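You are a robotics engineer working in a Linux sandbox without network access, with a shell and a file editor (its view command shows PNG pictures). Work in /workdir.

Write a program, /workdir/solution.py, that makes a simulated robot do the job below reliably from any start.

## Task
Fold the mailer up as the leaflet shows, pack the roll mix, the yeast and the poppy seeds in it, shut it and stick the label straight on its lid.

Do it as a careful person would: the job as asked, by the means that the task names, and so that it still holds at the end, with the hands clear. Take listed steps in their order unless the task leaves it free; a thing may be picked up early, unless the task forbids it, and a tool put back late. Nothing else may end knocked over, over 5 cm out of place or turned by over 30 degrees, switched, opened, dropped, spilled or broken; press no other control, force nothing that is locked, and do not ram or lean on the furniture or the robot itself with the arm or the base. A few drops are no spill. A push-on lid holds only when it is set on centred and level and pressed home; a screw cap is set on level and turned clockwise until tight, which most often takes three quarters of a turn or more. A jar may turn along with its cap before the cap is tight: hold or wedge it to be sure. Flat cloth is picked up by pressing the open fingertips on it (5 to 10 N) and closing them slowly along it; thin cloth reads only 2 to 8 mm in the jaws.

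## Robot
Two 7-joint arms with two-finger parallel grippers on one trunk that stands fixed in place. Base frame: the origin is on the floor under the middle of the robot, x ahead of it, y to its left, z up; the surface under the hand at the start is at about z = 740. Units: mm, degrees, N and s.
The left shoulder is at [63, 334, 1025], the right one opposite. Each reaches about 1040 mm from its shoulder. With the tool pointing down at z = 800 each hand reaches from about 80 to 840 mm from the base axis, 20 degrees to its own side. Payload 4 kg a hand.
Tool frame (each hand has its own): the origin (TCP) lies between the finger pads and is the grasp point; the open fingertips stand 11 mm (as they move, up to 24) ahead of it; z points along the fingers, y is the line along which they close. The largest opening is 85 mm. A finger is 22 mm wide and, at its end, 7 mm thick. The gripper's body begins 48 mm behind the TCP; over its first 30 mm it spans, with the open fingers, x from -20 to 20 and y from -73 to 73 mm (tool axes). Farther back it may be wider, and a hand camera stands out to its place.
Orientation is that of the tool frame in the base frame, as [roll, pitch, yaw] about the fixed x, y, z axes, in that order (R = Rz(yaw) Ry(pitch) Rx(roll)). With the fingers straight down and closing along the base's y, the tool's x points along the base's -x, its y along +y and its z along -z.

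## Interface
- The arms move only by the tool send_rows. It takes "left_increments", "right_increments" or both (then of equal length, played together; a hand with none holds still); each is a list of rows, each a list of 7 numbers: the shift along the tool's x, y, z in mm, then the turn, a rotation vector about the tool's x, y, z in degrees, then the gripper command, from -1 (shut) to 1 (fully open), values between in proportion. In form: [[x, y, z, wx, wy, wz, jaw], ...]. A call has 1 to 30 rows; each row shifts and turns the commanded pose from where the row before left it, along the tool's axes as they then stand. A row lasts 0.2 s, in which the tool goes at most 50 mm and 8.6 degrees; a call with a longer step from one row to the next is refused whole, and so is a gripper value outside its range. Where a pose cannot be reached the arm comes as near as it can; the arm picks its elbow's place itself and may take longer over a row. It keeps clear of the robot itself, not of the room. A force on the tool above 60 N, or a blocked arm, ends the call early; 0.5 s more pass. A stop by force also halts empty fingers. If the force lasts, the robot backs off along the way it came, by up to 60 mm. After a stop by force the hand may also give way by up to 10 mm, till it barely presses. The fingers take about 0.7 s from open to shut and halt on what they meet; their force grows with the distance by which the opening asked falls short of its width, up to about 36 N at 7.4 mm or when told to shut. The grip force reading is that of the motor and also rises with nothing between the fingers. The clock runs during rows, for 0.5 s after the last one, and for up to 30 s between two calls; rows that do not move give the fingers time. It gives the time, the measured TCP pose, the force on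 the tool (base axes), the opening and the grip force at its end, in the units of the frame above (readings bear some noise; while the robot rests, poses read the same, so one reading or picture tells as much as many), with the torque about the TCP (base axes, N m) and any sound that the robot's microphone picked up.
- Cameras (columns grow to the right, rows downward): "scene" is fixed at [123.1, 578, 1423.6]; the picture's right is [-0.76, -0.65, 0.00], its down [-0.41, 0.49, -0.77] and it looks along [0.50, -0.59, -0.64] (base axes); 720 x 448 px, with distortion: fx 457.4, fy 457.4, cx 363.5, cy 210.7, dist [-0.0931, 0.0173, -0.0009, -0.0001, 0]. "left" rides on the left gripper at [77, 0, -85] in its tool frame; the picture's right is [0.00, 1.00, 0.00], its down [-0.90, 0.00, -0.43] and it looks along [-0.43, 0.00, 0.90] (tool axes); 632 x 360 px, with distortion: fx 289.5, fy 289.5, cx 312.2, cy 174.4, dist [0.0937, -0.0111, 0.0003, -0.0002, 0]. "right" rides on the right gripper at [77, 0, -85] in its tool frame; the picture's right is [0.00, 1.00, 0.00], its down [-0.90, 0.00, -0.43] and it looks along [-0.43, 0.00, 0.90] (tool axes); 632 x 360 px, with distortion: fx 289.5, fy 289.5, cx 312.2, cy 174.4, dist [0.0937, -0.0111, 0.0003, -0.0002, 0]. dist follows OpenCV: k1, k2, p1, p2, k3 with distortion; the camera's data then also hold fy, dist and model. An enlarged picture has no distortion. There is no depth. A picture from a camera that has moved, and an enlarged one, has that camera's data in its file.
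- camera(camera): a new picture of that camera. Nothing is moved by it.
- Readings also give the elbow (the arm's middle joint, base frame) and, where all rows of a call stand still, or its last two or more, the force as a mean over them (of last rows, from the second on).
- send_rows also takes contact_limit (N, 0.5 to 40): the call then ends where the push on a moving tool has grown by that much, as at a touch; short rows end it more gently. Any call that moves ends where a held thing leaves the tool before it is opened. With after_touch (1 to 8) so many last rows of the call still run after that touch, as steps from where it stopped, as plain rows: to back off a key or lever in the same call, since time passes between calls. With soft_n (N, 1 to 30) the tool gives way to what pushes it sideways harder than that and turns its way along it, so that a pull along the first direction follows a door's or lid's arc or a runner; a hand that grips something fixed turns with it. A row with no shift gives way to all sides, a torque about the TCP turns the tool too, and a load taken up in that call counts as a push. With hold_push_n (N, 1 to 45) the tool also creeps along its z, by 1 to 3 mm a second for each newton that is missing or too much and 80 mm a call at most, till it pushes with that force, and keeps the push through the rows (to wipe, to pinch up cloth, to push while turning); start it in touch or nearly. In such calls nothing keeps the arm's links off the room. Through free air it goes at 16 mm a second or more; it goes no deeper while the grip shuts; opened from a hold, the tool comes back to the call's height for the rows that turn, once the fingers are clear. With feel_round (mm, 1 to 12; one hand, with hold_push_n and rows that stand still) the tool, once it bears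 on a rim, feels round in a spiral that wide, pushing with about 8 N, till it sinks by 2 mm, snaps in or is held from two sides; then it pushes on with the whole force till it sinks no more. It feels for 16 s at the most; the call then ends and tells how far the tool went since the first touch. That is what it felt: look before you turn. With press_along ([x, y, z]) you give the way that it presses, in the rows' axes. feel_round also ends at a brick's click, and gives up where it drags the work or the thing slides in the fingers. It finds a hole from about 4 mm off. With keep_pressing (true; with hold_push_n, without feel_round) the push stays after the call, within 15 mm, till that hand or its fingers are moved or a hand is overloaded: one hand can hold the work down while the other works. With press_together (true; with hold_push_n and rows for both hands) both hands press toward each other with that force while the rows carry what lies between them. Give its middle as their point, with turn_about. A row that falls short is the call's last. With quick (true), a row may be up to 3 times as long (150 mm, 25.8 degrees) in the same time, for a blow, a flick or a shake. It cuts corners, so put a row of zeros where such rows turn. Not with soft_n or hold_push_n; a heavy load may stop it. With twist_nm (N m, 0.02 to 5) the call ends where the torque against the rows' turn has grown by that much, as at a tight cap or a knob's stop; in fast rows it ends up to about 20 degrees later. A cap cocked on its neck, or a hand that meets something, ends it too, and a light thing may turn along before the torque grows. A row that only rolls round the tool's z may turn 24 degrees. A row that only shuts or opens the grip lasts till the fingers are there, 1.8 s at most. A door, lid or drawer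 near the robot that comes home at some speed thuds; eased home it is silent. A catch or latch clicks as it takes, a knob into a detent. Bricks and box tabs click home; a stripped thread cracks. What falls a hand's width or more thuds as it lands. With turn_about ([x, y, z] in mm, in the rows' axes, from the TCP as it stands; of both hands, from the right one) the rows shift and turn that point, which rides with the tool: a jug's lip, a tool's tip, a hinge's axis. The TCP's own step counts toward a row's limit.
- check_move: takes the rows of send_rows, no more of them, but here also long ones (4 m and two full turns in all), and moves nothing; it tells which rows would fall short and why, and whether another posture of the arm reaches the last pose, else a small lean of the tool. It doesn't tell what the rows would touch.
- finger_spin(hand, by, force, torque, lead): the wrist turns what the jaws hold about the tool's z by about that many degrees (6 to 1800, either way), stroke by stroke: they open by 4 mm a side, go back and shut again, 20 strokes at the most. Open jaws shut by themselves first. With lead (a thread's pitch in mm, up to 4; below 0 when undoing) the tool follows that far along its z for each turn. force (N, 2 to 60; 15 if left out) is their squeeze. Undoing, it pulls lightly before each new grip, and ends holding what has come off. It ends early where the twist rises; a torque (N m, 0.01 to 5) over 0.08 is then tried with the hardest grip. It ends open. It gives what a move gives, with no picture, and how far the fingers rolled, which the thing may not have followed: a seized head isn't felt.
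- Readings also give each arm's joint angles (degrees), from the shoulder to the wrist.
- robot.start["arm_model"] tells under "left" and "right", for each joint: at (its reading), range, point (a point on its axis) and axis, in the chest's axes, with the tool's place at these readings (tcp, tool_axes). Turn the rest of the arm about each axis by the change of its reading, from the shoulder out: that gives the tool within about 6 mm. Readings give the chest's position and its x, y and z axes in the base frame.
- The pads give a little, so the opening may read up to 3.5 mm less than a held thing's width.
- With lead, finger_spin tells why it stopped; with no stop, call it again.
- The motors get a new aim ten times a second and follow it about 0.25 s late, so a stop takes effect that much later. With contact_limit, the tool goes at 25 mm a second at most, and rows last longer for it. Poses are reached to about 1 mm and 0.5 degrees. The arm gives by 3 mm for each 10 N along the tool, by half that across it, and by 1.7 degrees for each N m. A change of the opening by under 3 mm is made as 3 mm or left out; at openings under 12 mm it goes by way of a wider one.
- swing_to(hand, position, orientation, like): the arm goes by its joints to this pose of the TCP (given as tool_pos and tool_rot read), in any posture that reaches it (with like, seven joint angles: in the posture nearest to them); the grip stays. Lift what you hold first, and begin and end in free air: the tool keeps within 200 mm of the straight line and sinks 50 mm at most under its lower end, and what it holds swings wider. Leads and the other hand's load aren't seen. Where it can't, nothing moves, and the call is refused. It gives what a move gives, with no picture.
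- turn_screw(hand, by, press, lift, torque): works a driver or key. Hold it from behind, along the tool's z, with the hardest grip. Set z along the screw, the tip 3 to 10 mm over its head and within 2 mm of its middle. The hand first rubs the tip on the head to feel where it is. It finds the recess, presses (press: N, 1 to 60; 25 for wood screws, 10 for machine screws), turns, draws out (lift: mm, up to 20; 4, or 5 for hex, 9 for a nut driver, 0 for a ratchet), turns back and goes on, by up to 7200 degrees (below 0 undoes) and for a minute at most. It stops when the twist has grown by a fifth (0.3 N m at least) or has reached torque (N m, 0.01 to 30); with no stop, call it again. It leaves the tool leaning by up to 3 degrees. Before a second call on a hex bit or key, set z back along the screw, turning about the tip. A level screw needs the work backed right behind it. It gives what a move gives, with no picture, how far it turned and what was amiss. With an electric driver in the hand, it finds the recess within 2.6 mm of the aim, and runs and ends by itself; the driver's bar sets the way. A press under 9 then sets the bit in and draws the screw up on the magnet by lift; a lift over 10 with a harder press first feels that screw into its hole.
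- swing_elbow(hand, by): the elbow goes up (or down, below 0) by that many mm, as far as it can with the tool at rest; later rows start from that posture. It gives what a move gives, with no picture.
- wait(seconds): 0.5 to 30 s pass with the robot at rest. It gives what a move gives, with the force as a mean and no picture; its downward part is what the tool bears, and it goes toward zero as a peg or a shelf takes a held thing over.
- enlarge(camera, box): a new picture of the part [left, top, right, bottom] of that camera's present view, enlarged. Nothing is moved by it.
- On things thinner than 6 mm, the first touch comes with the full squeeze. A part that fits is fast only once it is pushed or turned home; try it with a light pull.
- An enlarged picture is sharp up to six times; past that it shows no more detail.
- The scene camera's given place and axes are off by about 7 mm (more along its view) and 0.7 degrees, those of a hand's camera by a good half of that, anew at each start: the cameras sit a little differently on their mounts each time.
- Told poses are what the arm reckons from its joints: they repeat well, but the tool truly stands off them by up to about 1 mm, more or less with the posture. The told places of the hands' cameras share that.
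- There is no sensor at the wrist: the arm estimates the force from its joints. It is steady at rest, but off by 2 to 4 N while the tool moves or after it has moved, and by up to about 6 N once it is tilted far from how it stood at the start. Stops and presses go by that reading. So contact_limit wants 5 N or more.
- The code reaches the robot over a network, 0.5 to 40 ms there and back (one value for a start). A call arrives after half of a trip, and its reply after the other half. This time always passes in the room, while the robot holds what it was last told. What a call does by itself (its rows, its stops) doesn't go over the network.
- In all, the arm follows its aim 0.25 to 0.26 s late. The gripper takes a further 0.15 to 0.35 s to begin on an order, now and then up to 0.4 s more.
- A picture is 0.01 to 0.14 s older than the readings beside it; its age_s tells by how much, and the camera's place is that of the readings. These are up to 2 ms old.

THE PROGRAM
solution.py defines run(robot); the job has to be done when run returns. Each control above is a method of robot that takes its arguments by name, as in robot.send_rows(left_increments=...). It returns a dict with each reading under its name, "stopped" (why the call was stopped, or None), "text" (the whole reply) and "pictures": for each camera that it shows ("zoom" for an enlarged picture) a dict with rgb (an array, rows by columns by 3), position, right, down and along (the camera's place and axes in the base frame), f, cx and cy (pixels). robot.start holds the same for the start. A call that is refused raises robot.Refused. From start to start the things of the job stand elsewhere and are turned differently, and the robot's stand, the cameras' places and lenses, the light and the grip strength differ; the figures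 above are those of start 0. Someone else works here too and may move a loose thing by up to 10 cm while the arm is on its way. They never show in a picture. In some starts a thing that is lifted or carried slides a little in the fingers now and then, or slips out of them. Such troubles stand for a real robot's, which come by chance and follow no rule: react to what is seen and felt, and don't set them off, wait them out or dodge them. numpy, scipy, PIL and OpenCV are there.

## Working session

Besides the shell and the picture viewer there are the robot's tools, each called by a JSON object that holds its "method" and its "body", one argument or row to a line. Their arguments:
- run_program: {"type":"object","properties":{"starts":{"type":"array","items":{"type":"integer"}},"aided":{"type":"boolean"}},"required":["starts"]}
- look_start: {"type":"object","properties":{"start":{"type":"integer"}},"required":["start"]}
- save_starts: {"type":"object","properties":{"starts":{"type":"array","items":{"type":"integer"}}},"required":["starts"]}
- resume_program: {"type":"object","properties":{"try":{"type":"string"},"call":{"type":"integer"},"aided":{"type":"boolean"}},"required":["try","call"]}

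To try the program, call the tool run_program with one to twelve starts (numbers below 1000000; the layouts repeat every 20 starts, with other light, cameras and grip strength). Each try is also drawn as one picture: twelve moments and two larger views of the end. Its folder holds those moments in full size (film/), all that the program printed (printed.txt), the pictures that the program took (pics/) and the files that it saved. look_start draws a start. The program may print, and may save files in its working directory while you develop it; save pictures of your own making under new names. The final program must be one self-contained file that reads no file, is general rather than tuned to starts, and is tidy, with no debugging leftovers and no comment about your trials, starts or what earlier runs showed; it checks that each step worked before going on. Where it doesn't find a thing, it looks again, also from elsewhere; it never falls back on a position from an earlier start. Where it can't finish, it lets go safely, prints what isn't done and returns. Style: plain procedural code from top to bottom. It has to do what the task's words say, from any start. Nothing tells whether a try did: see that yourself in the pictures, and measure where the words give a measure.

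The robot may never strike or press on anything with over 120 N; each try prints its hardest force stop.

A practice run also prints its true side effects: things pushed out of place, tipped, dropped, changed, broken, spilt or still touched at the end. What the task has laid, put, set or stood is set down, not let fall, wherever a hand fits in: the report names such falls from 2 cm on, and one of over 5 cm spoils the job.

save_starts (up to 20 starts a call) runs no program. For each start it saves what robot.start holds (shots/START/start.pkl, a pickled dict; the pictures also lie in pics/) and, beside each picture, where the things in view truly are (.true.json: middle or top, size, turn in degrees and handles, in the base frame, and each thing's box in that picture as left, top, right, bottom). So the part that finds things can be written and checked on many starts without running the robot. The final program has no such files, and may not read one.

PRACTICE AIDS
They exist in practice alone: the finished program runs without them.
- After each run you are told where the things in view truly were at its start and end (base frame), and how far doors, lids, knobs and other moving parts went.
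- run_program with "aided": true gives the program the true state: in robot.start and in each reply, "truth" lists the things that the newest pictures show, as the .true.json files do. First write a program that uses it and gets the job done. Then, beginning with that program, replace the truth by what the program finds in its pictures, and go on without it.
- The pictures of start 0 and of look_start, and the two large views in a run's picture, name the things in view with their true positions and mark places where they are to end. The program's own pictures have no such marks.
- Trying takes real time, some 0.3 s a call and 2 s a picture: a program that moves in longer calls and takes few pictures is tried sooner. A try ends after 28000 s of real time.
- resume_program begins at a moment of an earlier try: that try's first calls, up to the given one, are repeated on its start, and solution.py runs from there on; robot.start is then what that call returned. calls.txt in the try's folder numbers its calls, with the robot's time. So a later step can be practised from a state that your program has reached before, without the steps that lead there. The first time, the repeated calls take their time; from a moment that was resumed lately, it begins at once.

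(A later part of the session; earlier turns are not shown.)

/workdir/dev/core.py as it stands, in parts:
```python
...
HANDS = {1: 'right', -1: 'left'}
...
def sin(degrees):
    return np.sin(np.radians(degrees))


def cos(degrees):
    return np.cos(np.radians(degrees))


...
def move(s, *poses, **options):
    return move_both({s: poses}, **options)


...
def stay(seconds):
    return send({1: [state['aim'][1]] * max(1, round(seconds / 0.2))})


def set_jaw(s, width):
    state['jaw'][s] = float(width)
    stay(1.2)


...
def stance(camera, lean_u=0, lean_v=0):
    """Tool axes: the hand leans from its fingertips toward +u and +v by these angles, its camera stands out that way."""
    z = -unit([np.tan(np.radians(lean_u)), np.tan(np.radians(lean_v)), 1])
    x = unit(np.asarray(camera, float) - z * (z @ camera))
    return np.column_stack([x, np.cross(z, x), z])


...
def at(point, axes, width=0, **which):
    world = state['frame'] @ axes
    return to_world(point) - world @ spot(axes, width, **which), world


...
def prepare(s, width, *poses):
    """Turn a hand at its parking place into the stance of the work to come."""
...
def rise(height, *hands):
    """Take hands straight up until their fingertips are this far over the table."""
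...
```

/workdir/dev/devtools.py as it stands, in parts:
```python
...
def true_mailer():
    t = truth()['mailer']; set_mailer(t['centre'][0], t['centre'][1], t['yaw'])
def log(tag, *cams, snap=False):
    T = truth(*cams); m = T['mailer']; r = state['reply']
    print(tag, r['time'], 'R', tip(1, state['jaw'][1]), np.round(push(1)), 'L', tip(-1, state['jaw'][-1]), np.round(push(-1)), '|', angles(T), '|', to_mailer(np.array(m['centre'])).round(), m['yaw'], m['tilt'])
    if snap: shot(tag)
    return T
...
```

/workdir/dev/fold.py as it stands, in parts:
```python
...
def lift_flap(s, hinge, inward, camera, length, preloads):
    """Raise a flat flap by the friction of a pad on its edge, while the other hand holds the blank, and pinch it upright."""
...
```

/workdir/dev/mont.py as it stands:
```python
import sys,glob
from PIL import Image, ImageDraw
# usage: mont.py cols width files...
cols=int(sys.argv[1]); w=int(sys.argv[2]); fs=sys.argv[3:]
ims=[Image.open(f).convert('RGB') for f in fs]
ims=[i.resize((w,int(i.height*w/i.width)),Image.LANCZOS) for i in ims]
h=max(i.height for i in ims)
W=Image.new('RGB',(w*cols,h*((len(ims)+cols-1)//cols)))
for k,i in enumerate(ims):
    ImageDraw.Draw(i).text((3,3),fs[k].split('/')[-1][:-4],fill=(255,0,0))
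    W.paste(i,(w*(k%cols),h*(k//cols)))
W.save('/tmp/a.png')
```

```bash
cd /workdir; cat dev/core.py
```

```text
import re

import numpy as np
import cv2
from scipy.optimize import least_squares
from scipy.spatial.transform import Rotation

X, Y, Z = np.eye(3)
HANDS = {1: 'right', -1: 'left'}
JOINT_LIMITS = np.array([175, 126, 175, 145, 175, 117, 175.])
state = {}


class Failed(Exception):
    """A step did not work and cannot be put right."""


def vec(*values):
    return np.array(values, float)


def unit(v):
    v = np.asarray(v, float)
    return v / np.linalg.norm(v)


def turn(axis, degrees):
    return Rotation.from_rotvec(unit(axis) * np.radians(degrees)).as_matrix()


def sin(degrees):
    return np.sin(np.radians(degrees))


def cos(degrees):
    return np.cos(np.radians(degrees))


def wrap(degrees, period=360):
    return (degrees + period / 2) % period - period / 2


# ---------------------------------------------------------------- the arms

def measured(s):
    reply, name = state['reply'], HANDS[s]
    return (np.array(reply[name + '_tool_pos'], float),
            Rotation.from_euler('xyz', reply[name + '_tool_rot'], degrees=True).as_matrix())


def force(s):
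    return np.array(state['reply'][HANDS[s] + '_wrist_force'], float)


def opening(s):
    return state['reply'][HANDS[s] + '_gripper_width']


def begin(robot):
    state.clear()
    state.update(robot=robot, reply=robot.start, table=740.0)
    state['aim'] = {s: measured(s) for s in HANDS}
    state['jaw'] = {s: float(np.clip(opening(s), 0, 85)) for s in HANDS}


def tip_length(width):
    """How far the fingertips stand ahead of the tool's origin at an opening."""
    return np.sqrt(57.5 ** 2 - (width / 2 - 5.5) ** 2) - 33.2


def blend(a, b, k):
    swing = Rotation.from_matrix(a[1].T @ b[1]).as_rotvec()
    return a[0] + (b[0] - a[0]) * k, a[1] @ Rotation.from_rotvec(swing * k).as_matrix()


def row_count(a, b, step, angle):
    swing = np.degrees(Rotation.from_matrix(a[1].T @ b[1]).magnitude())
    return int(np.ceil(max(1, np.linalg.norm(b[0] - a[0]) / step, swing / angle) - 1e-6))


def send(tracks, carrying=False, **options):
    """Play one pose per row. A hand without a track gets rows that stand still, so that it keeps its push.

    Returns False if a touch that was asked for ended the move or if a carried thing was lost."""
    count = max(len(track) for track in tracks.values())
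    tracks = {s: tracks.get(s, [state['aim'][s]] * count) for s in HANDS}
    first = 0
    while first < count:
        rows, last = {}, min(count, first + 30)
        for s, name in HANDS.items():
            rows[name + '_increments'] = [
                [*(a[1].T @ (b[0] - a[0])).round(5).tolist(),
                 *Rotation.from_matrix(a[1].T @ b[1]).as_rotvec(degrees=True).round(5).tolist(), state['jaw'][s] / 42.5 - 1]
                for a, b in zip([state['aim'][s]] + tracks[s][first:last], tracks[s][first:last])]
        reply = state['reply'] = state['robot'].send_rows(**rows, **options)
        trace(reply)
        why = reply['stopped'] or ('out of reach' if 'out of reach' in reply['text'] else None)
        if why is None:
            state['aim'].update({s: tracks[s][last - 1] for s in HANDS})
            first = last
            continue
        for s in HANDS:
            if np.linalg.norm(force(s)) < 15 or 'limit' in why:
                state['aim'][s] = measured(s)
        if 'as much as was asked' in why or ('left the tool' in why and carrying):
            return False
        if 'left the tool' not in why:
            raise Failed('an arm was stopped: ' + why)
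        first = min(count - 1, first + int(re.search(r'row (\d+)', why).group(1)) - 1)
        move_both({s: [tracks[s][first]] for s in HANDS}, step=20)
        first += 1
    return True


def move_both(ways, step=40, angle=8, **options):
    """Take each hand through its list of poses; the lists are equally long and played together."""
    tracks = {s: [] for s in ways}
    for i in range(len(next(iter(ways.values())))):
        starts = {s: ways[s][i - 1] if i else state['aim'][s] for s in ways}
        count = max(row_count(starts[s], ways[s][i], step, angle) for s in ways)
        for s in ways:
            tracks[s] += [blend(starts[s], ways[s][i], (k + 1) / count) for k in range(count)]
    return send(tracks, **options)


def move(s, *poses, **options):
    return move_both({s: poses}, **options)


def shift(s, by, **options):
    position, axes = state['aim'][s]
    return move(s, (position + by, axes), **options)


def stay(seconds):
    return send({1: [state['aim'][1]] * max(1, round(seconds / 0.2))})


def set_jaw(s, width):
    state['jaw'][s] = float(width)
    stay(1.2)


def posture(s, pose, swivel):
    """Joint angles for a tool pose with the elbow swung outward by so many degrees, or None."""
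    position, axes = pose
    shoulder = vec(60, -330 * s, 1025)
    wrist = position - 309.5 * axes[:, 2]
    span = np.linalg.norm(wrist - shoulder)
    if not 250 < span < 730:
        return None
    line = (wrist - shoulder) / span
    along = (420.8 ** 2 - 314.3 ** 2 + span ** 2) / (2 * span)
    elbow = shoulder + along * line + np.sqrt(420.8 ** 2 - along ** 2) * (turn(line, s * swivel) @ unit(Z - line * line[2]))
    frame, angles = np.eye(3), []
    for link in (elbow - shoulder, wrist - elbow, axes[:, 2]):
        x, y, z = frame.T @ unit(link)
        about_z, about_y = np.degrees(np.arctan2(y, x)), np.degrees(np.arccos(np.clip(z, -1, 1)))
        frame = frame @ turn(Z, about_z) @ turn(Y, about_y)
        angles += [about_z, about_y]
    x, y, _ = -frame.T @ axes[:, 0]
    return vec(*angles, np.degrees(np.arctan2(y, x))) * [s, 1, -s, 1, -s, 1, -s]


def best_swivel(s, poses):
    """The elbow's place that keeps the joints farthest from their ends through these poses, and that margin."""
    best = (-np.inf, 20, -180)
    for swivel in range(-20, 71, 10):
        joints = [posture(s, pose, swivel) for pose in poses]
        if any(q is None for q in joints):
            continue
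        margin = (JOINT_LIMITS - np.abs(np.unwrap(joints, period=360, axis=0))).min()
        best = max(best, (min(margin, 20) - 0.2 * abs(swivel - 20), swivel, margin))
    return best[1:]


def swing(s, *poses):
    """Go by the joints to the first pose, in a posture that also suits the others."""
    position, axes = poses[0]
    swivel, margin = best_swivel(s, poses)
    like = posture(s, poses[0], swivel)
    if like is None:
        raise Failed('a pose is out of reach')
    state['reply'] = state['robot'].swing_to(
        hand=HANDS[s], position=position.tolist(), like=like.tolist(),
        orientation=Rotation.from_matrix(axes).as_euler('xyz', degrees=True).tolist())
    trace(state['reply'], f'swing {s} sw {swivel} margin {margin:.0f}' if margin < 12 else None)
    state['aim'][s] = poses[0]


# ---------------------------------------------------------------- poses in the mailer's frame
# u points to the mailer's right, v to its back (the lid), z up; the origin is on the table under the base's middle.

def set_mailer(x, y, yaw):
    state['origin'], state['frame'] = vec(x, y, state['table']), turn(Z, yaw)


def to_world(point):
    return state['origin'] + state['frame'] @ np.asarray(point, float)


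def to_mailer(point):
    return state['frame'].T @ (point - state['origin'])


def stance(camera, lean_u=0, lean_v=0):
    """Tool axes: the hand leans from its fingertips toward +u and +v by these angles, its camera stands out that way."""
    z = -unit([np.tan(np.radians(lean_u)), np.tan(np.radians(lean_v)), 1])
    x = unit(np.asarray(camera, float) - z * (z @ camera))
    return np.column_stack([x, np.cross(z, x), z])


def spot(axes, width=0, lead=None, pad=None):
    """A point of the fingertips in the tool's frame: their middle, the middle of the outer edge that leads
    in a direction, or the end of the pad that faces a direction."""
    point = vec(0, 0, tip_length(width))
    if lead is not None:
        x, y, _ = axes.T @ np.asarray(lead, float)
        point += [11 * np.sign(x), 0, 0] if abs(x) > abs(y) else [0, (7 + width / 2) * np.sign(y), 0]
    if pad is not None:
        point[1] -= width / 2 * np.sign(axes[:, 1] @ pad)
    return point


def at(point, axes, width=0, **which):
    world = state['frame'] @ axes
    return to_world(point) - world @ spot(axes, width, **which), world


def tip(s, width=0, **which):
    position, axes = measured(s)
    return to_mailer(position + axes @ spot(state['frame'].T @ axes, width, **which))


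def push(s):
    """The force with which a hand pushes, in the mailer's frame."""
    return -state['frame'].T @ force(s)


def park_pose(s, axes):
    return vec(400, np.clip(state['origin'][1] - s * 330, -520, 520), state['table'] + 290), axes


def prepare(s, width, *poses):
    """Turn a hand at its parking place into the stance of the work to come."""
    rest = park_pose(s, poses[0][1])
    state['jaw'][s] = float(width)
    position, axes = state['aim'][s]
    move(s, (vec(*position[:2], max(position[2], rest[0][2] - 100)), axes), (rest[0], axes))
    swing(s, rest, *poses)


def above(pose, height):
    return pose[0] + Z * height, pose[1]


def press_down(newtons, *hands):
    """Press the fingertips, which stand just over the work, straight down on it."""
    stay(0.4)
    free = {s: force(s) for s in hands}
    inward = {s: unit((vec(60, -330 * s, 0) - state['aim'][s][0]) * [1, 1, 0]) for s in hands}
    steps = {s: -Z * (4 + newtons / 6) + inward[s] * newtons / 20 for s in hands}
    for _ in range(7):
        move_both({s: [(state['aim'][s][0] + steps[s], state['aim'][s][1])] for s in hands}, step=5)
        loads = {s: force(s) - free[s] for s in hands}
        if all(abs(newtons - load[2]) < 3 and np.hypot(*load[:2]) < 3 for load in loads.values()):
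            return
        for s, load in loads.items():
            depth = np.clip((newtons - load[2]) / 2.2, -8, 9)
            steps[s] = -Z * depth + inward[s] * depth * 0.3 + load * [0.25, 0.25, 0]


def rise(height, *hands):
    """Take hands straight up until their fingertips are this far over the table."""
    ways = {}
    for s in hands:
        position, axes = measured(s)[0], state['aim'][s][1]
        lacking = state['table'] + height - (position + axes @ spot(axes, state['jaw'][s]))[2]
        ways[s] = [(position + Z * min(5, max(lacking, 0)), axes), (position + Z * max(lacking, 0), axes)]
    move_both(ways, step=30)
```

```bash
cd /workdir; cat dev/fold.py; cat dev/devtools.py; cat dev/e1.py; cat dev/mk.sh
```

```text
# ---------------------------------------------------------------- folding

def mailer_pose():
    return vec(*state['origin'][:2], np.degrees(np.arctan2(state['frame'][1, 0], state['frame'][0, 0])))


def slide_mailer(goal):
    """Slide and turn the flat blank under the fingertips of both hands."""
    start = mailer_pose()
    points = {s: vec(128 * s, 0, 0) for s in HANDS}
    downs = {s: at(points[s] + Z * 7, stance([0, -1, 0])) for s in HANDS}
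    for s in HANDS:
        prepare(s, 0, downs[s])
    move_both({s: [above(downs[s], 120), downs[s]] for s in HANDS})
    press_down(10, 1, -1)
    log('pressed')
    offsets = {s: state['aim'][s][0] - to_world(points[s]) for s in HANDS}
    ways = {s: [] for s in HANDS}
    for k in np.linspace(0.2, 1, 5):
        set_mailer(*(start + (goal - start) * k))
        for s in HANDS:
            ways[s].append((to_world(points[s]) + offsets[s], state['aim'][s][1]))
    move_both(ways, step=12)
    log('slid')
    rise(150, 1, -1)


def move_in_frame(s, by, **options):
    return shift(s, state['frame'] @ np.asarray(by, float), **options)


def hold(s, point, axes, width=0, newtons=40):
    """Hold the card down with the fingertips of one hand."""
    down = at(point, axes, width)
    low = 6 + 11 * abs(axes[2, 0]) + (7 + width / 2) * abs(axes[2, 1])
    state['jaw'][s] = width
    move(s, above(down, 140), above(down, low))
    press_down(newtons, s)


def lift_flap(s, hinge, inward, camera, length, preloads):
    """Raise a flat flap by the friction of a pad on its edge, while the other hand holds the blank, and pinch it upright."""
    hinge, inward = np.asarray(hinge, float), np.asarray(inward, float)

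    def pad(out, height):
        return at(hinge - inward * out + Z * height, stance(camera, *(-2.5 * inward[:2])), 85, pad=inward)

    state['jaw'][s] = 85
    for preload in preloads:
        move(s, pad(length + 10, 90), pad(length + 10, 15))
        move(s, pad(length + 8, -1.5), step=8)
        move(s, pad(length - 4, -1.5), step=4)
        short = (state['aim'][s][0] - measured(s)[0]) @ state['frame'] @ inward - 4
        move_in_frame(-s, -inward * preload * 0.6, step=4)
        move(s, pad(length + short - preload, -1.5), step=4)
        free = push(s)
        move(s, *[pad(short + (length - preload) * cos(a), (length - preload * 0.6) * sin(a) - 1 + min(a / 5, 3))
                  for a in range(6, 67, 6)], step=8)
        raised = push(s) @ unit(inward - Z) > 4
        log(f'flap {short:.1f} {free}')
        move(s, pad(length + 14, 56), step=15)
        move_in_frame(-s, inward * preload * 0.6, step=4)
        if raised:
            break
    else:
        raise Failed('a flap does not come up')
    log('released')
    move(s, pad(length + 14, 5), pad(length - 8, 6), pad(length - 19, 20), pad(length - 33, 29), pad(2, 31), step=10)
    log('up90')
    close_on_wall(s, hinge + Z * 30, stance(camera), inward, 85)
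    log('pinched', snap=True)


def close_on_wall(s, point, axes, facing, width, thickness=3):
    """Shut the jaws on a wall against which one pad rests, keeping that pad where it is."""
    for gap in np.linspace(width, thickness + 10, int(np.ceil((width - thickness - 10) / 15)) + 1)[1:]:
        state['jaw'][s] = gap
        stay(0.6)
        move(s, at(np.asarray(point) - np.asarray(facing) * thickness / 2, axes, gap, pad=facing))
    state['jaw'][s] = 0
    move(s, at(point, axes))
    stay(0.8)


def lift_front_wall():
    holding = stance(X, 25, 0)
    prepare(-1, 85, at([-28, -80, 0], stance(-X)))
    prepare(1, 0, at([35, 15, 0], holding))
    hold(1, [35, 15, 0], holding, newtons=42)
    true_mailer()
    lift_flap(-1, [-28, -59, 0], Y, -X, 57, (13, 15, 17, 17))


def break_back_crease():
    """With the back wall held flat, tip the base up by the pinched front wall."""
    def tipped(angle):
        lean = angle / 3
        return at([-28, 59 - 118 * cos(angle) + 30 * sin(lean), 118 * sin(angle) + 30 * cos(lean)], stance(-X, 0, lean))

    rise(100, 1)
    hold(1, [35, 100, 0], stance(X, 25, 0))
    move(-1, *[tipped(a) for a in range(6, 61, 6)], step=14)
    stay(8)
    move(-1, *[tipped(a) for a in range(54, 29, -6)], step=14)
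    rise(150, 1)
    move(-1, *[tipped(a) for a in range(24, -1, -6)], step=14)
    hold(1, [190, 0, 0], stance(X, 8, 0), 85)
    log('side held')


def crease_front_wall():
    def face(angle, r=44):
        return at([28, -59 - r * cos(angle) - 1.5 * sin(angle), 1.5 + r * sin(angle) - 1.5 * cos(angle)], stance(-X), lead=Y)

    set_jaw(-1, 30)
    rise(80, -1)
    true_mailer()
    state['jaw'][-1] = 0
    move(-1, at([28, -130, 80], stance(-X)), at([28, -130, 20], stance(-X)))
    move(-1, at([28, -105, 20], stance(-X), lead=Y), *[face(a) for a in (75, 90, 105, 120, 135, 146)], step=10)
    stay(10)
    log('over')
    move(-1, face(120), face(100), face(75), step=10)
    move_in_frame(-1, [0, -20, 0])
    rise(150, -1)


def crease_back_wall():
    axes = stance(Y, -45, 0)

    def behind(angle, u=-62):
        normal = vec(0, -sin(angle), cos(angle))
        x, y, z = axes.T @ normal
        gap = 1.5 + 11 * abs(x) + 7 * abs(y) + max(0, -z * 28)
        return at(vec(u, 59 + 188 * cos(angle), 1.5 + 188 * sin(angle)) - normal * gap, axes)

    prepare(-1, 0, behind(20, -110), behind(90), behind(147))
    move(-1, above(behind(20, -110), 120), behind(20, -110), behind(20))
    log('under')
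    for a in (45, 75, 105, 135, 147):
        move(-1, *[behind(b) for b in np.linspace(a - 30, a, 5)[1:] if b > a - 12 or a < 140], step=25)
        log(f'a{a}', snap=a > 140)
    stay(10)
    log('held')
    move(-1, *[behind(b) for b in range(140, 69, -10)], step=25)
    move(-1, behind(70, -170))
    log('free', snap=True)


def fold_ears(s):
    """Wipe the two ears of one side round their creases, well past square, since they spring back."""
    def wiper(end, angle, clear=0, height=30):
        axes = stance(X * s, 28 * s, -max(angle, 0) / 8 * (end > 0))
        along, outward = vec(s * cos(angle), -end * sin(angle), 0), vec(s * sin(angle), end * cos(angle), 0)
        x, y, _ = axes.T @ outward
        radius = 46 - min(max(angle, 0), 60) / 10
        return at(vec(95 * s, 60 * end, height) + along * radius + outward * (1.5 + 11 * abs(x) + 8 * abs(y) + clear), axes)

    prepare(s, 0, wiper(1, 0), wiper(1, 140), wiper(-1, 140))
    for end in (1, -1):
        first = wiper(end, 0, 24)
        aside = (first[0] + state['frame'] @ vec(25 * s, 0, 0), first[1])
        move(s, above(aside, 130), aside, first)
        for a in (30, 60, 90, 120, 140):
            move(s, *[wiper(end, b) for b in (a - 20, a - 10, a)[a == 140:]], step=10)
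            if a in (30, 90, 140): log(f'ear{a}', HANDS[s], 'scene', snap=a > 130)
        stay(6)
        move(s, *[wiper(end, a) for a in range(130, 49, -10)], step=14)
        move(s, wiper(end, 40, 10), (aside[0] + Z * 20, aside[1]), above(aside, 130))
        log('ear free', HANDS[s], 'scene')


def left_ears():
    true_mailer()
    fold_ears(-1)


def right_ears():
    hold(-1, [-45, 0, 0], stance(-X, -15, 0))
    rise(150, 1)
    true_mailer()
    fold_ears(1)


# ---------------------------------------------------------------- DEV
import time as _time
np.set_printoptions(suppress=True, linewidth=200, precision=1)
def trace(r, extra=None):
    rem = [l[:170] for l in r['text'].split('\n') if not l.startswith(('time', 'left_', 'right_', 'chest', 'left joints', 'right joints', 'stops so far'))]
    if extra: rem.append(extra)
    if rem: print('  !', r['time'], rem)
def truth(*cams):
    T = {}
    for c in cams or ('scene',):
        T.update({t['name']: t for t in state['robot'].camera(camera=c)['truth']})
    return T
def short(n): return ''.join(w[0] for w in n.split()[1:]).upper()
def angles(T): return ' '.join(f"{short(n)}={t['now']:.0f}" for n, t in sorted(T.items()) if 'now' in t and abs(t['now']) > 1.5)
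def true_mailer():
    t = truth()['mailer']; set_mailer(t['centre'][0], t['centre'][1], t['yaw'])
def log(tag, *cams, snap=False):
    T = truth(*cams); m = T['mailer']; r = state['reply']
    print(tag, r['time'], 'R', tip(1, state['jaw'][1]), np.round(push(1)), 'L', tip(-1, state['jaw'][-1]), np.round(push(-1)), '|', angles(T), '|', to_mailer(np.array(m['centre'])).round(), m['yaw'], m['tilt'])
    if snap: shot(tag)
    return T
def shot(tag, size=230, point=(0, 20, 60)):
    from PIL import Image
    p = state['robot'].start['pictures']['scene'] if 'scene' in state['robot'].start['pictures'] else state['robot'].camera(camera='scene')['pictures']['scene']
    d = to_world(point) - p['position']; z = d @ p['along']
    x, y, w = p['cx'] + p['f'] * (d @ p['right']) / z, p['cy'] + p['f'] * (d @ p['down']) / z, p['f'] * size / z
    x, y = np.clip(x, w, 720 - w), np.clip(y, w * .625, 448 - w * .625)
    r = state['robot'].enlarge(camera='scene', box=[int(x - w), int(y - w * .625), int(x + w), int(y + w * .625)])
    state['n'] = state.get('n', 0) + 1
    Image.fromarray(r['pictures']['zoom']['rgb']).save(f"s{state['n']:02d}_{tag}.png")
import pickle as _pickle, base64 as _b64
class Counted:
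    def __init__(s, robot, n): s.r, s.n, s.start, s.Refused = robot, n, robot.start, robot.Refused
    def __getattr__(s, k):
        def f(**kw):
            s.n += 1
            return getattr(s.r, k)(**kw)
        return f
def dev_run(robot, steps):
    t0 = _time.time()
    names = [f.__name__ for f in steps]
    if RESUME:
        name, n, saved = _pickle.loads(_b64.b64decode(RESUME))
        state.update(saved); state['robot'] = Counted(robot, n); state['reply'] = robot.start
        steps = steps[names.index(name):] if name in names else steps[[i for i, k in enumerate(names) if k == saved['last']][0] + 1:]
    else:
        begin(Counted(robot, 0))
    def ck(name):
        _pickle.dump((name, state['robot'].n, {k: v for k, v in state.items() if k not in ('robot', 'reply')}), open(f'ck_{name}.pkl', 'wb'))
    for f in steps:
        ck(f.__name__)
        try: f()
        except Failed as e: print('FAILED in', f.__name__, e); shot('failed'); return
        state['last'] = f.__name__
    ck('end')
    print('real', round(_time.time() - t0))

def setup():
    true_mailer()
    slide_mailer(vec(410, 70, -88))
    true_mailer()
def run(robot): dev_run(robot, [setup, lift_front_wall, break_back_crease, crease_front_wall, crease_back_wall, left_ears, right_ears])
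#!/bin/sh
# mk.sh [runnumber step]  -> solution.py ; with args embeds that checkpoint and prints try + call
cd /workdir/dev
python3 - "$@" > /tmp/resume.py <<'P'
import sys,glob,pickle,base64
if len(sys.argv)>2:
    d=glob.glob('/workdir/runs/%03d_*'%int(sys.argv[1]))[0]; b=open(f'{d}/ck_{sys.argv[2]}.pkl','rb').read()
    print('RESUME =',repr(base64.b64encode(b).decode())); print('try',d.split('/')[-1],'call',pickle.loads(b)[1],file=sys.stderr)
else: print('RESUME = None')
P
cat core.py devtools.py /tmp/resume.py $(ls see.py fold.py pack.py shut.py 2>/dev/null) e1.py > ../solution.py; python3 -m py_compile ../solution.py; date +%T
```

```bash
cd /workdir; ls runs/029_start1; cat dev/model.py; tail -30 runs/029_start1/printed.txt
```

```text
calls.txt
ck_break_back_crease.pkl
ck_crease_back_wall.pkl
ck_crease_front_wall.pkl
ck_end.pkl
ck_left_ears.pkl
ck_lift_front_wall.pkl
ck_right_ears.pkl
ck_setup.pkl
film
film.png
pics
printed.txt
s01_pinched.png
s02_a147.png
s03_free.png
s04_ear140.png
s05_ear140.png
s06_ear140.png
s07_ear140.png
solution.py
# offline collision / reach checks
import sys; sys.path.insert(0,'/workdir/dev')
exec(open('/workdir/dev/core.py').read())
np.set_printoptions(suppress=True, linewidth=200, precision=1)
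def mirror(p): return [(-u,v) for u,v in p]
PAN={'base':(None,None,None,[(-98,-59),(98,-59),(98,59),(-98,59)]),
 'FW':('base',(0,-59),-X,[(-95,-59),(95,-59),(95,-116),(-95,-116)]),
 'BW':('base',(0,59),X,[(-95,59),(95,59),(95,117),(-95,117)]),
 'L':('BW',(0,117),X,[(-87,117),(87,117),(87,231.7),(-87,231.7)]),
 'TF':('L',(0,231.7),X,[(-82,231.7),(82,231.7),(82,268),(70,283),(-70,283),(-82,268)])}
for s,n in((1,'R'),(-1,'L')):
    m=(lambda p:p) if s>0 else mirror
    PAN[n+'FE']=('FW',(95*s,0),-Y*s,m([(95,-62),(149.5,-62),(149.5,-100),(124,-113.5),(95,-115)]))
    PAN[n+'BE']=('BW',(95*s,0),-Y*s,m([(95,62),(149.5,62),(149.5,100),(124,113.5),(95,115)]))
    PAN[n+'LW']=('L',(87*s,0),-Y*s,m([(87,121),(103,128),(118,141),(129,155),(135,169),(135,208),(87,225)]))
    PAN[n+'OW']=('base',(98*s,0),-Y*s,m([(98,-60),(156.4,-60),(156.4,60),(98,60)]))
    PAN[n+'WT']=(n+'OW',(156.4*s,0),-Y*s,m([(156.4,-56),(163.2,-56),(163.2,56),(156.4,56)]))
    PAN[n+'IW']=(n+'WT',(163.2*s,0),-Y*s,m([(163.2,-56),(218.3,-53),(218.3,53),(163.2,56)]))
def frames(A):
    F={}
    for n,(par,h,ax,poly) in PAN.items():
        if par is None: F[n]=(np.eye(3),vec(0,0,1.5)); continue
        R,t=F[par]; r=turn(ax,A.get(n,0)); h=vec(*h,0); F[n]=(R@r,t+R@(h-r@h))
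    return F
def box(x0,x1,y0,y1,z0,z1,d=4):
    g=np.stack(np.meshgrid(*[np.linspace(a,b,max(2,int((b-a)/d)+1)) for a,b in((x0,x1),(y0,y1),(z0,z1))]),-1).reshape(-1,3)
    return g[(np.isclose(g,[x0,y0,z0])|np.isclose(g,[x1,y1,z1])).any(1)]
def cyl(r,z0,z1): 
    a=np.linspace(0,6.28,40); return np.array([(r*np.cos(t),r*np.sin(t),z) for z in np.arange(z0,z1+1,6) for t in a])
def hand(w):
    t=tip_length(w); h=w/2; P={}
    P['finger']=np.vstack([box(-11,11,h,h+7,t-6,t,2),box(-11,11,h,h+12.5,t-39,t-6,3)]); 
    k=[]
    for z in np.arange(t-44,-83,-4):
        y=np.interp(z,[-82,-62,t-44],[45+w*.2,60+13*w/85,h+28]); k.append(box(-19,19,0 if z<-48 else max(0,h-5),y,z,z+.1))
    P['knuckle']=np.vstack(k)
    for n in('finger','knuckle'): P[n]=np.vstack([P[n],P[n]*[1,-1,1]])
    P['body']=np.vstack([box(-30,30,-37,37,-100,-82),cyl(37,-132,-100),cyl(46,-330,-132)])
    P['cam']=box(37,97,-22,22,-113,-82); P['box']=box(-53,-32,-18,18,-118,-82); P['hump']=box(30,80,-48,48,-175,-132,6)
    return P
_H={}
def cloud(pose,w):
    if w not in _H: _H[w]=hand(w)
    return {n:(p@pose[1].T+pose[0]-state['origin'])@state['frame'] for n,p in _H[w].items()}
def polydist(q,poly):
    poly=np.array(poly,float); a=poly; b=np.roll(poly,-1,0); e=b-a
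    t=np.clip(((q[:,None]-a)*e).sum(-1)/(e*e).sum(-1),0,1); d=np.linalg.norm(q[:,None]-a-t[...,None]*e,axis=-1).min(1)
    c=e[:,0]*(q[:,None,1]-a[:,1])-e[:,1]*(q[:,None,0]-a[:,0])
    return np.where((c>=0).all(1)|(c<=0).all(1),0,d)
def clear(pose,w,A,skip=(),within=8):
    out=[]; F=frames(A)
    for part,p in cloud(pose,w).items():
        if p[:,2].min()<within and (part,'table') not in skip: out.append((round(p[:,2].min()),part,'table'))
        for n,(R,t) in F.items():
            if (part,n) in skip: continue
            q=(p-t)@R; q=q[abs(q[:,2])<within+2]
            if len(q):
                d=np.hypot(polydist(q[:,:2],PAN[n][3]),np.maximum(abs(q[:,2])-1.5,0)).min()
                if d<within: out.append((round(d),part,n))
    return ' '.join(f'{p}/{n}:{d}' for d,p,n in sorted(out))
def low(pose,w,z=80):
    p=np.vstack(list(cloud(pose,w).values())); p=p[p[:,2]<z]
    return (p[:,:2].min(0).round(),p[:,:2].max(0).round()) if len(p) else None
def apart(a,wa,b,wb):
    from scipy.spatial import cKDTree
    return round(cKDTree(np.vstack(list(cloud(a,wa).values()))).query(np.vstack(list(cloud(b,wb).values())))[0].min())
state['table']=740.; set_mailer(450,80,-90)
PLACES=[(400,-40),(400,160),(490,-40),(490,160),(440,60)]
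def reach(s,make):
    out=[]
    for p in PLACES:
        set_mailer(*p,-90); sw,m=best_swivel(s,make()); out.append(f'{m:.0f}@{sw}')
    return ' '.join(out)
pinched 79.4 R [36.3 14.7  6.9] [ -4.   2. -39.] L [-28.3 -55.8  29.9] [ 0. -4. -1.] | FW=89 | [-0.  3.  1.] -94.0 0
side held 109.3 R [190.3  -0.9   3.4] [ -3.  -1. -36.] L [-28.3 -58.9  34.6] [  1.  -0. -12.] | BW=26 FW=90 | [-1.  1.  2.] -93.0 0
over 129.2 R [190.4  -1.9   3.3] [ -3.  -1. -36.] L [ 27.7 -32.3  29.3] [ 1.  6. -5.] | BW=25 FW=139 LFE=-7 RFE=-7 | [-1. -0.  2.] -93.0 0
  ! 142.9 ['swing -1 sw 20 margin 7']
under 146.2 R [190.4  -2.1   3.3] [ -2.   0. -36.] L [-65.7 249.   39.5] [ 5. -4. -2.] | BW=22 ROW=2 | [-1. -0.  8.] -93.0 3
a45 148.3 R [190.4  -2.1   3.3] [ -2.   0. -36.] L [-61.7 211.7 115.4] [-0. -2. -1.] | L=3 ROW=2 | [-1. -0. 13.] -93.0 5
a75 150.6 R [190.4  -2.1   3.3] [ -3.  -0. -36.] L [-62.2 126.3 178.3] [-1. -2. -1.] | L=8 RIW=2 ROW=2 RWT=2 | [-1. -0. 16.] -93.0 6
a105 152.3 R [190.3  -2.1   3.3] [ -2.   0. -36.] L [-61.6  23.7 186.1] [-0. -4. -2.] | L=8 ROW=2 | [-1. -0. 11.] -93.0 4
a135 154.6 R [190.3  -2.1   3.3] [ -2.   0. -36.] L [-62.2 -63.7 143.2] [-2. -1. -3.] | L=7 | [-2. -0.  2.] -93.0 0
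a147 155.8 R [190.3  -2.1   3.3] [ -2.   0. -36.] L [-62.3 -91.8 113.7] [-1. -4. -4.] | L=14 RBE=-2 | [-2. -0.  2.] -93.0 0
held 167.0 R [190.3  -2.1   3.2] [ -2.   0. -35.] L [-62.2 -92.  113.9] [-1. -2. -4.] | FW=83 L=12 RBE=-4 | [-2. -0.  2.] -93.0 0
free 172.0 R [190.3  -2.2   3.2] [ -3.   0. -36.] L [-171.2  142.8  171. ] [-1. -3. -2.] | BW=80 FW=83 | [-2. -0.  2.] -93.0 0
  ! 180.0 ['swing -1 sw 20 margin 10']
ear30 184.5 R [192.3  -2.1   3.2] [ -2.   0. -35.] L [-139.2   51.3   29.9] [-0. -4. -0.] | LBE=27 | [0. 0. 2.] -93.0 0
ear90 186.8 R [192.3  -2.1   3.2] [ -2.   0. -35.] L [-107.5   20.9   30.2] [ 3. -1. -2.] | LBE=87 | [0. 0. 4.] -93.0 1
ear140 188.9 R [193.4  -1.7   3.2] [ -1.   2. -34.] L [-71.2  23.5  30.5] [-1.  0. -0.] | BW=77 LBE=126 LLW=5 | [2. 5. 2.] -94.0 0
ear free 199.9 R [193.3  -1.8   3.2] [ -2.   2. -35.] L [-166.8   94.4  160.3] [-0. -1. -1.] | LBE=72 LLW=5 | [2. 5. 2.] -94.0 0
ear30 204.2 R [193.3  -1.8   3.2] [ -3.   2. -35.] L [-139.8  -49.6   29.6] [0. 1. 0.] | FW=88 LBE=72 LFE=21 | [2. 5. 2.] -94.0 0
ear90 206.4 R [193.3  -1.8   3.1] [ -3.   2. -35.] L [-106.9  -19.6   29.2] [ 1.  1. -1.] | FW=89 LBE=72 LFE=87 | [2. 5. 2.] -94.0 0
ear140 208.7 R [193.3  -1.8   3.1] [ -3.   2. -35.] L [-74.  -23.3  30.3] [ 1. -2. -0.] | FW=81 LBE=72 LFE=137 | [2. 5. 2.] -94.0 0
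ear free 219.4 R [193.3  -1.8   3.1] [ -3.   2. -36.] L [-166.6  -94.2  159.2] [-1. -0.  0.] | BW=73 FW=79 LFE=80 | [2. 5. 2.] -94.0 0
ear30 235.8 R [138.4  50.4  29.3] [-1. -3.  2.] L [-47.6  -6.    4.7] [ -0.   2. -38.] | BW=91 FW=79 LBE=72 LFE=80 RBE=27 | [0. 0. 1.] -94.0 0
ear90 239.0 R [109.8  22.5  29.7] [-9. -1.  2.] L [-48.1  -5.3   4.6] [  2.   2. -38.] | BW=92 FW=79 LBE=72 LFE=80 RBE=84 RLW=2 | [-1.  1.  2.] -93.0 0
ear140 241.2 R [71.6 23.9 30.1] [-1.  2.  1.] L [-49.7  -4.    4.7] [  3.   0. -37.] | BW=74 FW=79 LBE=72 LFE=80 RBE=123 RLW=27 | [-2.  4.  1.] -92.0 0
ear free 252.7 R [165.3  94.5 159.1] [-1. -0.  2.] L [-49.6  -3.9   4.7] [  3.   1. -38.] | BW=72 FW=79 LBE=72 LFE=80 LLW=5 RLW=27 | [-2.  4.  1.] -92.0 0
ear30 258.2 R [139.2 -50.3  29.3] [-1.  0.  3.] L [-49.6  -3.9   4.7] [  3.   1. -38.] | BW=72 FW=88 LBE=72 LFE=80 RFE=19 | [-2.  4.  1.] -92.0 0
ear90 260.4 R [106.9 -19.3  29.6] [-1.  1.  2.] L [-49.6  -3.9   4.7] [  3.   1. -38.] | BW=72 FW=90 LBE=72 LFE=80 RBE=72 RFE=86 | [-2.  4.  1.] -92.0 0
ear140 262.5 R [ 73.6 -23.1  29.4] [-1. -0.  0.] L [-49.5  -3.9   4.7] [  3.   1. -38.] | BW=72 FW=82 LBE=72 LFE=80 RBE=72 RFE=138 | [-2.  4.  1.] -92.0 0
ear free 274.1 R [166.  -93.2 159.5] [-1.  1.  3.] L [-49.5  -3.9   4.7] [  3.   1. -38.] | BW=72 FW=79 LBE=72 LFE=80 LLW=5 RFE=80 | [-2.  4.  1.] -92.0 0
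real 471
```

```bash
cd /workdir; python3 dev/mont.py 2 800 runs/029_start1/s03_free.png runs/029_start1/s04_ear140.png runs/029_start1/s06_ear140.png runs/029_start1/s07_ear140.png
```

```text
(no output)
```

View /tmp/a.png

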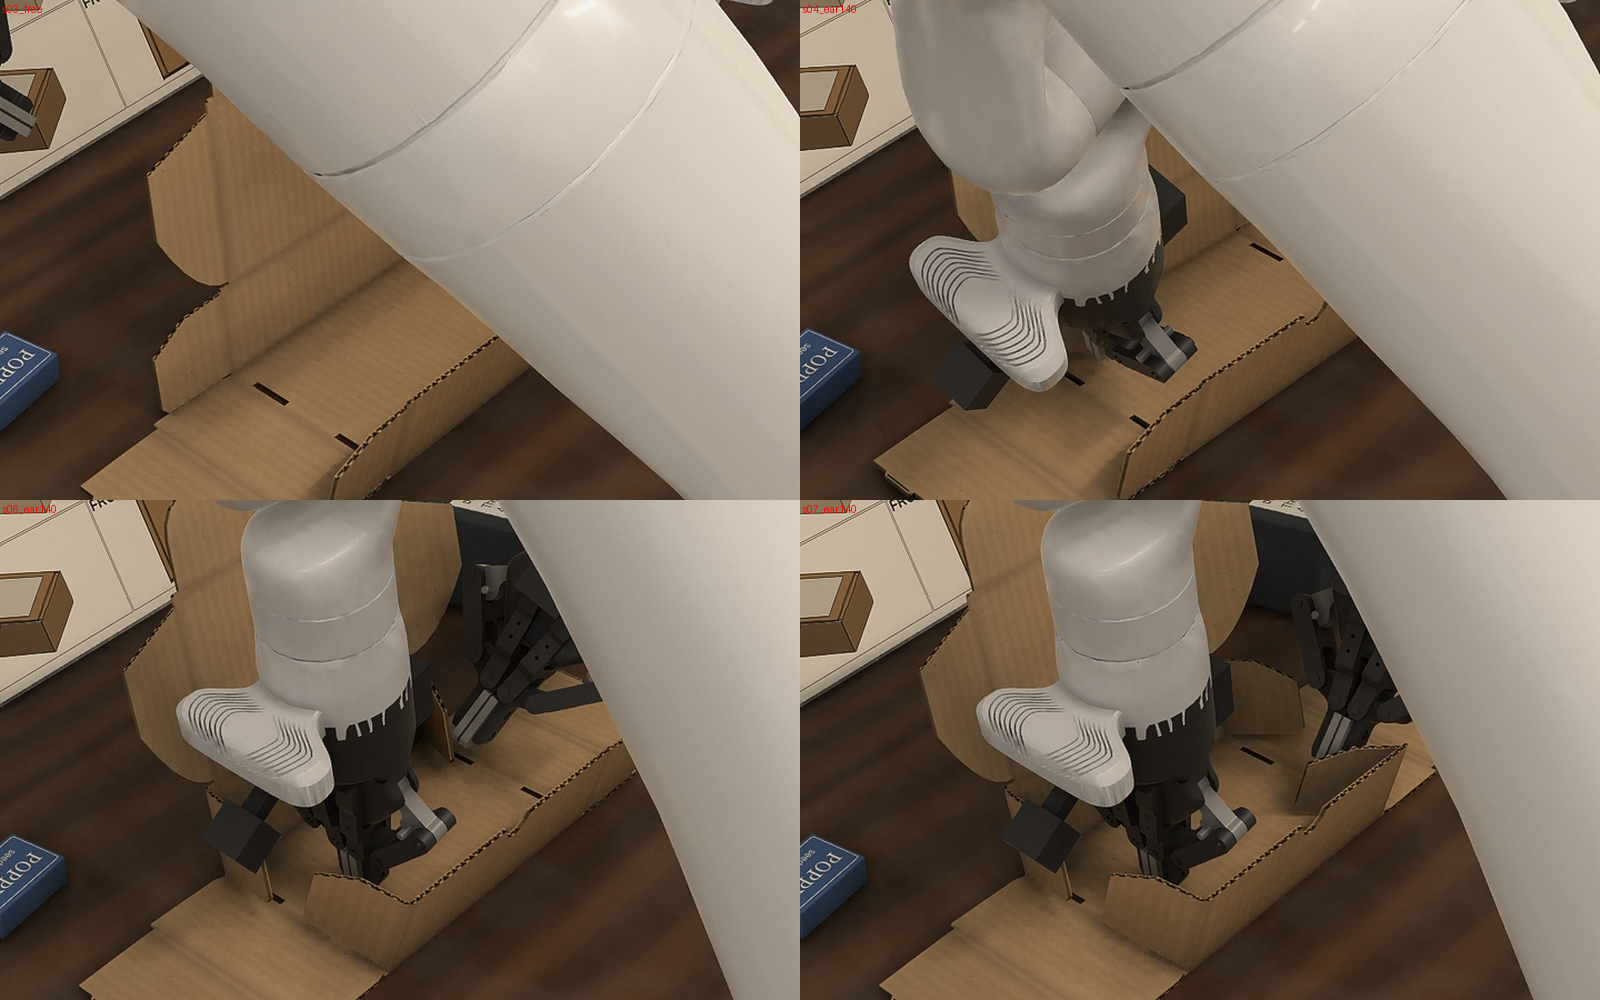

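```bash
cd /workdir; cat >> dev/fold.py <<'E'


def raise_side_wall(s):
    """Lift the side's outer strip, pinch it and draw the whole side upright by it."""
    axes = stance(-Y)

    def drawn(angle):
        return at([s * (98 + 58.4 * cos(angle) + 3.6 * cos(angle)), 0, 32 + 62 * sin(angle)], axes)

    prepare(s, 85, at([220 * s, 0, 0], axes), drawn(90))
    true_mailer()
    lift_flap(s, [160 * s, 0, 0], -X * s, -Y, 58.3, (10, 13, 15, 15))
    for a in (30, 60, 80, 95):
        move(s, *[drawn(b) for b in (a - 20, a - 10, a)], step=10)
        log(f'drawn{a}', HANDS[s], 'scene')
    stay(8)
    log('held', snap=True)
    set_jaw(s, 30)
    rise(160, s)
    log('free', HANDS[s], 'scene', snap=True)


def right_wall():
    raise_side_wall(1)
E
sed -i 's/right_ears\])/right_ears, right_wall])/' dev/e1.py; dev/mk.sh 29 end
```

```text
18:44:46try 029_start1 call 184
```

{"method": "resume_program", "body": {
  "try": "029_start1",
  "call": 184,
  "aided": true
}}

```text
start 1: the program ran to its end; ended at 336 s after 50 calls; force stops 0; side effects: kit box is still touched; picture: runs/030_start1/film.png
truly, at the start (base frame, mm): mailer middle [401.0, 103.0, 741.0], turned -104.0 degrees; roll mix middle [614.0, 396.0, 756.0], turned -65.0 degrees; mailer inside top [405.0, 102.0, 743.0], turned -104.0 degrees; yeast middle [407.0, 440.0, 750.0], turned -83.0 degrees; poppy seeds middle [559.0, 270.0, 750.0], turned 98.0 degrees; label middle [534.0, -235.0, 815.0], turned -78.0 degrees; mailer right back ear middle [456.0, -36.0, 741.0], turned to 0.0 degrees (shut 90.0, open 0.0); mailer right lid wing middle [546.0, -44.0, 741.0], turned to 0.0 degrees (shut 90.0, open 0.0); mailer right wall top middle [363.0, -53.0, 741.0], turned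 to 0.0 degrees (shut 90.0, open 0.0); mailer right outer wall middle [370.0, -21.0, 741.0], turned to -0.0 degrees (shut 90.0, open 0.0); mailer right inner wall middle [355.0, -84.0, 741.0], turned to 0.0 degrees (shut 90.0, open 0.0); label feeder middle [569.0, -227.0, 777.0], turned -78.0 degrees; mailer back wall middle [486.0, 82.0, 741.0], turned to -0.0 degrees (shut 90.0, open 0.0); mailer lid middle [570.0, 61.0, 741.0], turned to -0.0 degrees (shut 90.0, open 0.0); mailer right front ear middle [288.0, 6.0, 741.0], turned to -0.0 degrees (shut 90.0, open 0.0); mailer left inner wall middle [446.0, 289.0, 741.0], turned to 0.0 degrees (shut 90.0, open 0.0)
truly, at the end (base frame, mm): mailer middle [416.0, 78.0, 741.0], turned -92.0 degrees; roll mix middle [614.0, 396.0, 756.0], turned -65.0 degrees; mailer inside top [420.0, 78.0, 743.0], turned -92.0 degrees; yeast middle [407.0, 440.0, 750.0], turned -83.0 degrees; poppy seeds middle [559.0, 270.0, 750.0], turned 98.0 degrees; label middle [534.0, -235.0, 815.0], turned -78.0 degrees; mailer left front ear middle [378.0, 178.0, 774.0], turned to 79.8 degrees (shut 90.0, open 0.0); mailer left back ear middle [463.0, 179.0, 776.0], turned to 72.0 degrees (shut 90.0, open 0.0); mailer left outer wall middle [420.0, 205.0, 742.0], turned to 0.8 degrees (shut 90.0, open 0.0); mailer front wall middle [350.0, 80.0, 769.0], turned to 76.7 degrees (shut 90.0, open 0.0); mailer back wall middle [484.0, 76.0, 769.0], turned to 71.1 degrees (shut 90.0, open 0.0); mailer left wall top middle [420.0, 237.0, 742.0], turned to 0.2 degrees (shut 90.0, open 0.0); mailer right lid wing middle [501.0, -31.0, 855.0], turned to 27.3 degrees (shut 90.0, open 0.0); mailer right inner wall middle [412.0, -66.0, 821.0], turned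 to 25.6 degrees (shut 90.0, open 0.0); mailer right wall top middle [412.0, -59.0, 790.0], turned to 1.4 degrees (shut 90.0, open 0.0); mailer left inner wall middle [421.0, 269.0, 743.0], turned to 0.2 degrees (shut 90.0, open 0.0)
truly, parts that move: mailer right back ear turns from 90 (shut) to 0 (open) degrees: 0 at the start, -4.2 to 123.2 on the way, 96 at the end; mailer right lid wing turns from 90 (shut) to 0 (open) degrees: 0 at the start, 0 to 55.1 on the way, 27.3 at the end; mailer right wall top turns from 90 (shut) to 0 (open) degrees: 0 at the start, -2.2 to 12.2 on the way, 1.4 at the end; mailer right outer wall turns from 90 (shut) to 0 (open) degrees: -0 at the start, -0.2 to 92.2 on the way, 75.9 at the end; mailer right inner wall turns from 90 (shut) to 0 (open) degrees: 0 at the start, -1.3 to 98 on the way, 25.6 at the end; mailer back wall turns from 90 (shut) to 0 (open) degrees: -0 at the start, -0 to 92.3 on the way, 71.1 at the end; mailer lid turns from 90 (shut) to 0 (open) degrees: -0 at the start, -1.4 to 13.6 on the way, -0.6 at the end; mailer right front ear turns from 90 (shut) to 0 (open) degrees: -0 at the start, -6.7 to 137.8 on the way, 85.3 at the end
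flap 0.2 [-17.8  -0.3  -4. ] 296.3 R [139.2   0.3  53.6] [-6.  1. -5.] L [-47.3  -6.2   4.4] [ 13.   0. -39.] | BW=72 FW=79 LBE=72 LFE=80 RBE=72 RFE=80 RIW=64 RWT=7 | [0. 0. 1.] -92.0 0
released 298.6 R [189.5  -0.1  57.7] [1. 1. 2.] L [-47.2  -6.2   4.6] [  4.  -0. -38.] | BW=72 FW=79 LBE=72 LFE=80 RBE=72 RFE=80 RIW=29 | [0. 0. 1.] -92.0 0
up90 302.3 R [120.6   0.2  32.7] [-5.  1. -0.] L [-47.3  -6.3   4.6] [  2.  -1. -37.] | BW=72 FW=78 LBE=72 LFE=80 RBE=72 RFE=81 RIW=73 ROW=5 RWT=12 | [0. 0. 1.] -92.0 0
pinched 316.2 R [162.4  -0.   30.1] [-3.  1.  2.] L [-47.2  -6.2   4.6] [  2.  -1. -37.] | BW=72 FW=78 LBE=72 LFE=80 RBE=72 RFE=69 RIW=80 ROW=5 RWT=6 | [0. 0. 1.] -92.0 0
drawn30 318.1 R [150.8  -0.1  62.1] [1. 1. 6.] L [-47.2  -6.2   4.6] [  2.  -1. -37.] | BW=72 FW=78 LBE=72 LFE=80 RBE=72 RFE=69 RIW=52 ROW=36 RWT=2 | [0. 0. 1.] -92.0 0
drawn60 319.9 R [128.9  -0.1  85.3] [ 1.  1. 11.] L [-47.1  -6.    5.5] [  2.  -1. -40.] | BW=71 FW=77 LBE=72 LFE=80 RBE=78 RFE=80 RIW=29 ROW=61 | [0. 0. 4.] -92.0 1
drawn80 321.4 R [109.6   0.1  92.5] [-2.  1. 10.] L [-47.   -5.9   5.6] [  2.  -1. -40.] | FW=77 LBE=72 LFE=80 RBE=85 RFE=86 RIW=12 RLW=27 ROW=79 RWT=-2 | [-0.  1.  4.] -92.0 1
drawn95 322.9 R [95.2 -0.1 92.9] [-6.  0. 10.] L [-46.9  -5.9   5.5] [  2.  -1. -39.] | FW=77 LBE=72 LFE=80 RBE=95 RFE=97 RLW=27 ROW=92 RWT=-2 | [0. 0. 4.] -92.0 1
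held 332.0 R [94.8  0.2 93. ] [-5.  1. 10.] L [-47.   -5.7   5.5] [  3.  -1. -40.] | FW=77 LBE=72 LFE=80 RBE=96 RFE=99 RLW=27 ROW=92 RWT=-2 | [-0.  1.  4.] -92.0 1
free 336.0 R [ 93.4   0.4 160.2] [-1.  0.  3.] L [-47.2  -5.6   4.7] [  2.  -1. -37.] | BW=71 FW=77 LBE=72 LFE=80 RIW=26 RLW=27 | [-0.  1.  1.] -92.0 0
real 107
```

```bash
cd /workdir; ls runs/030_start1; tail -25 dev/fold.py; python3 dev/mont.py 3 640 runs/030_start1/s*.png
```

```text
calls.txt
ck_end.pkl
ck_right_wall.pkl
film
film.png
pics
printed.txt
s08_pinched.png
s09_held.png
s10_free.png
solution.py
    fold_ears(1)


def raise_side_wall(s):
    """Lift the side's outer strip, pinch it and draw the whole side upright by it."""
    axes = stance(-Y)

    def drawn(angle):
        return at([s * (98 + 58.4 * cos(angle) + 3.6 * cos(angle)), 0, 32 + 62 * sin(angle)], axes)

    prepare(s, 85, at([220 * s, 0, 0], axes), drawn(90))
    true_mailer()
    lift_flap(s, [160 * s, 0, 0], -X * s, -Y, 58.3, (10, 13, 15, 15))
    for a in (30, 60, 80, 95):
        move(s, *[drawn(b) for b in (a - 20, a - 10, a)], step=10)
        log(f'drawn{a}', HANDS[s], 'scene')
    stay(8)
    log('held', snap=True)
    set_jaw(s, 30)
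    rise(160, s)
    log('free', HANDS[s], 'scene', snap=True)


def right_wall():
    raise_side_wall(1)
```

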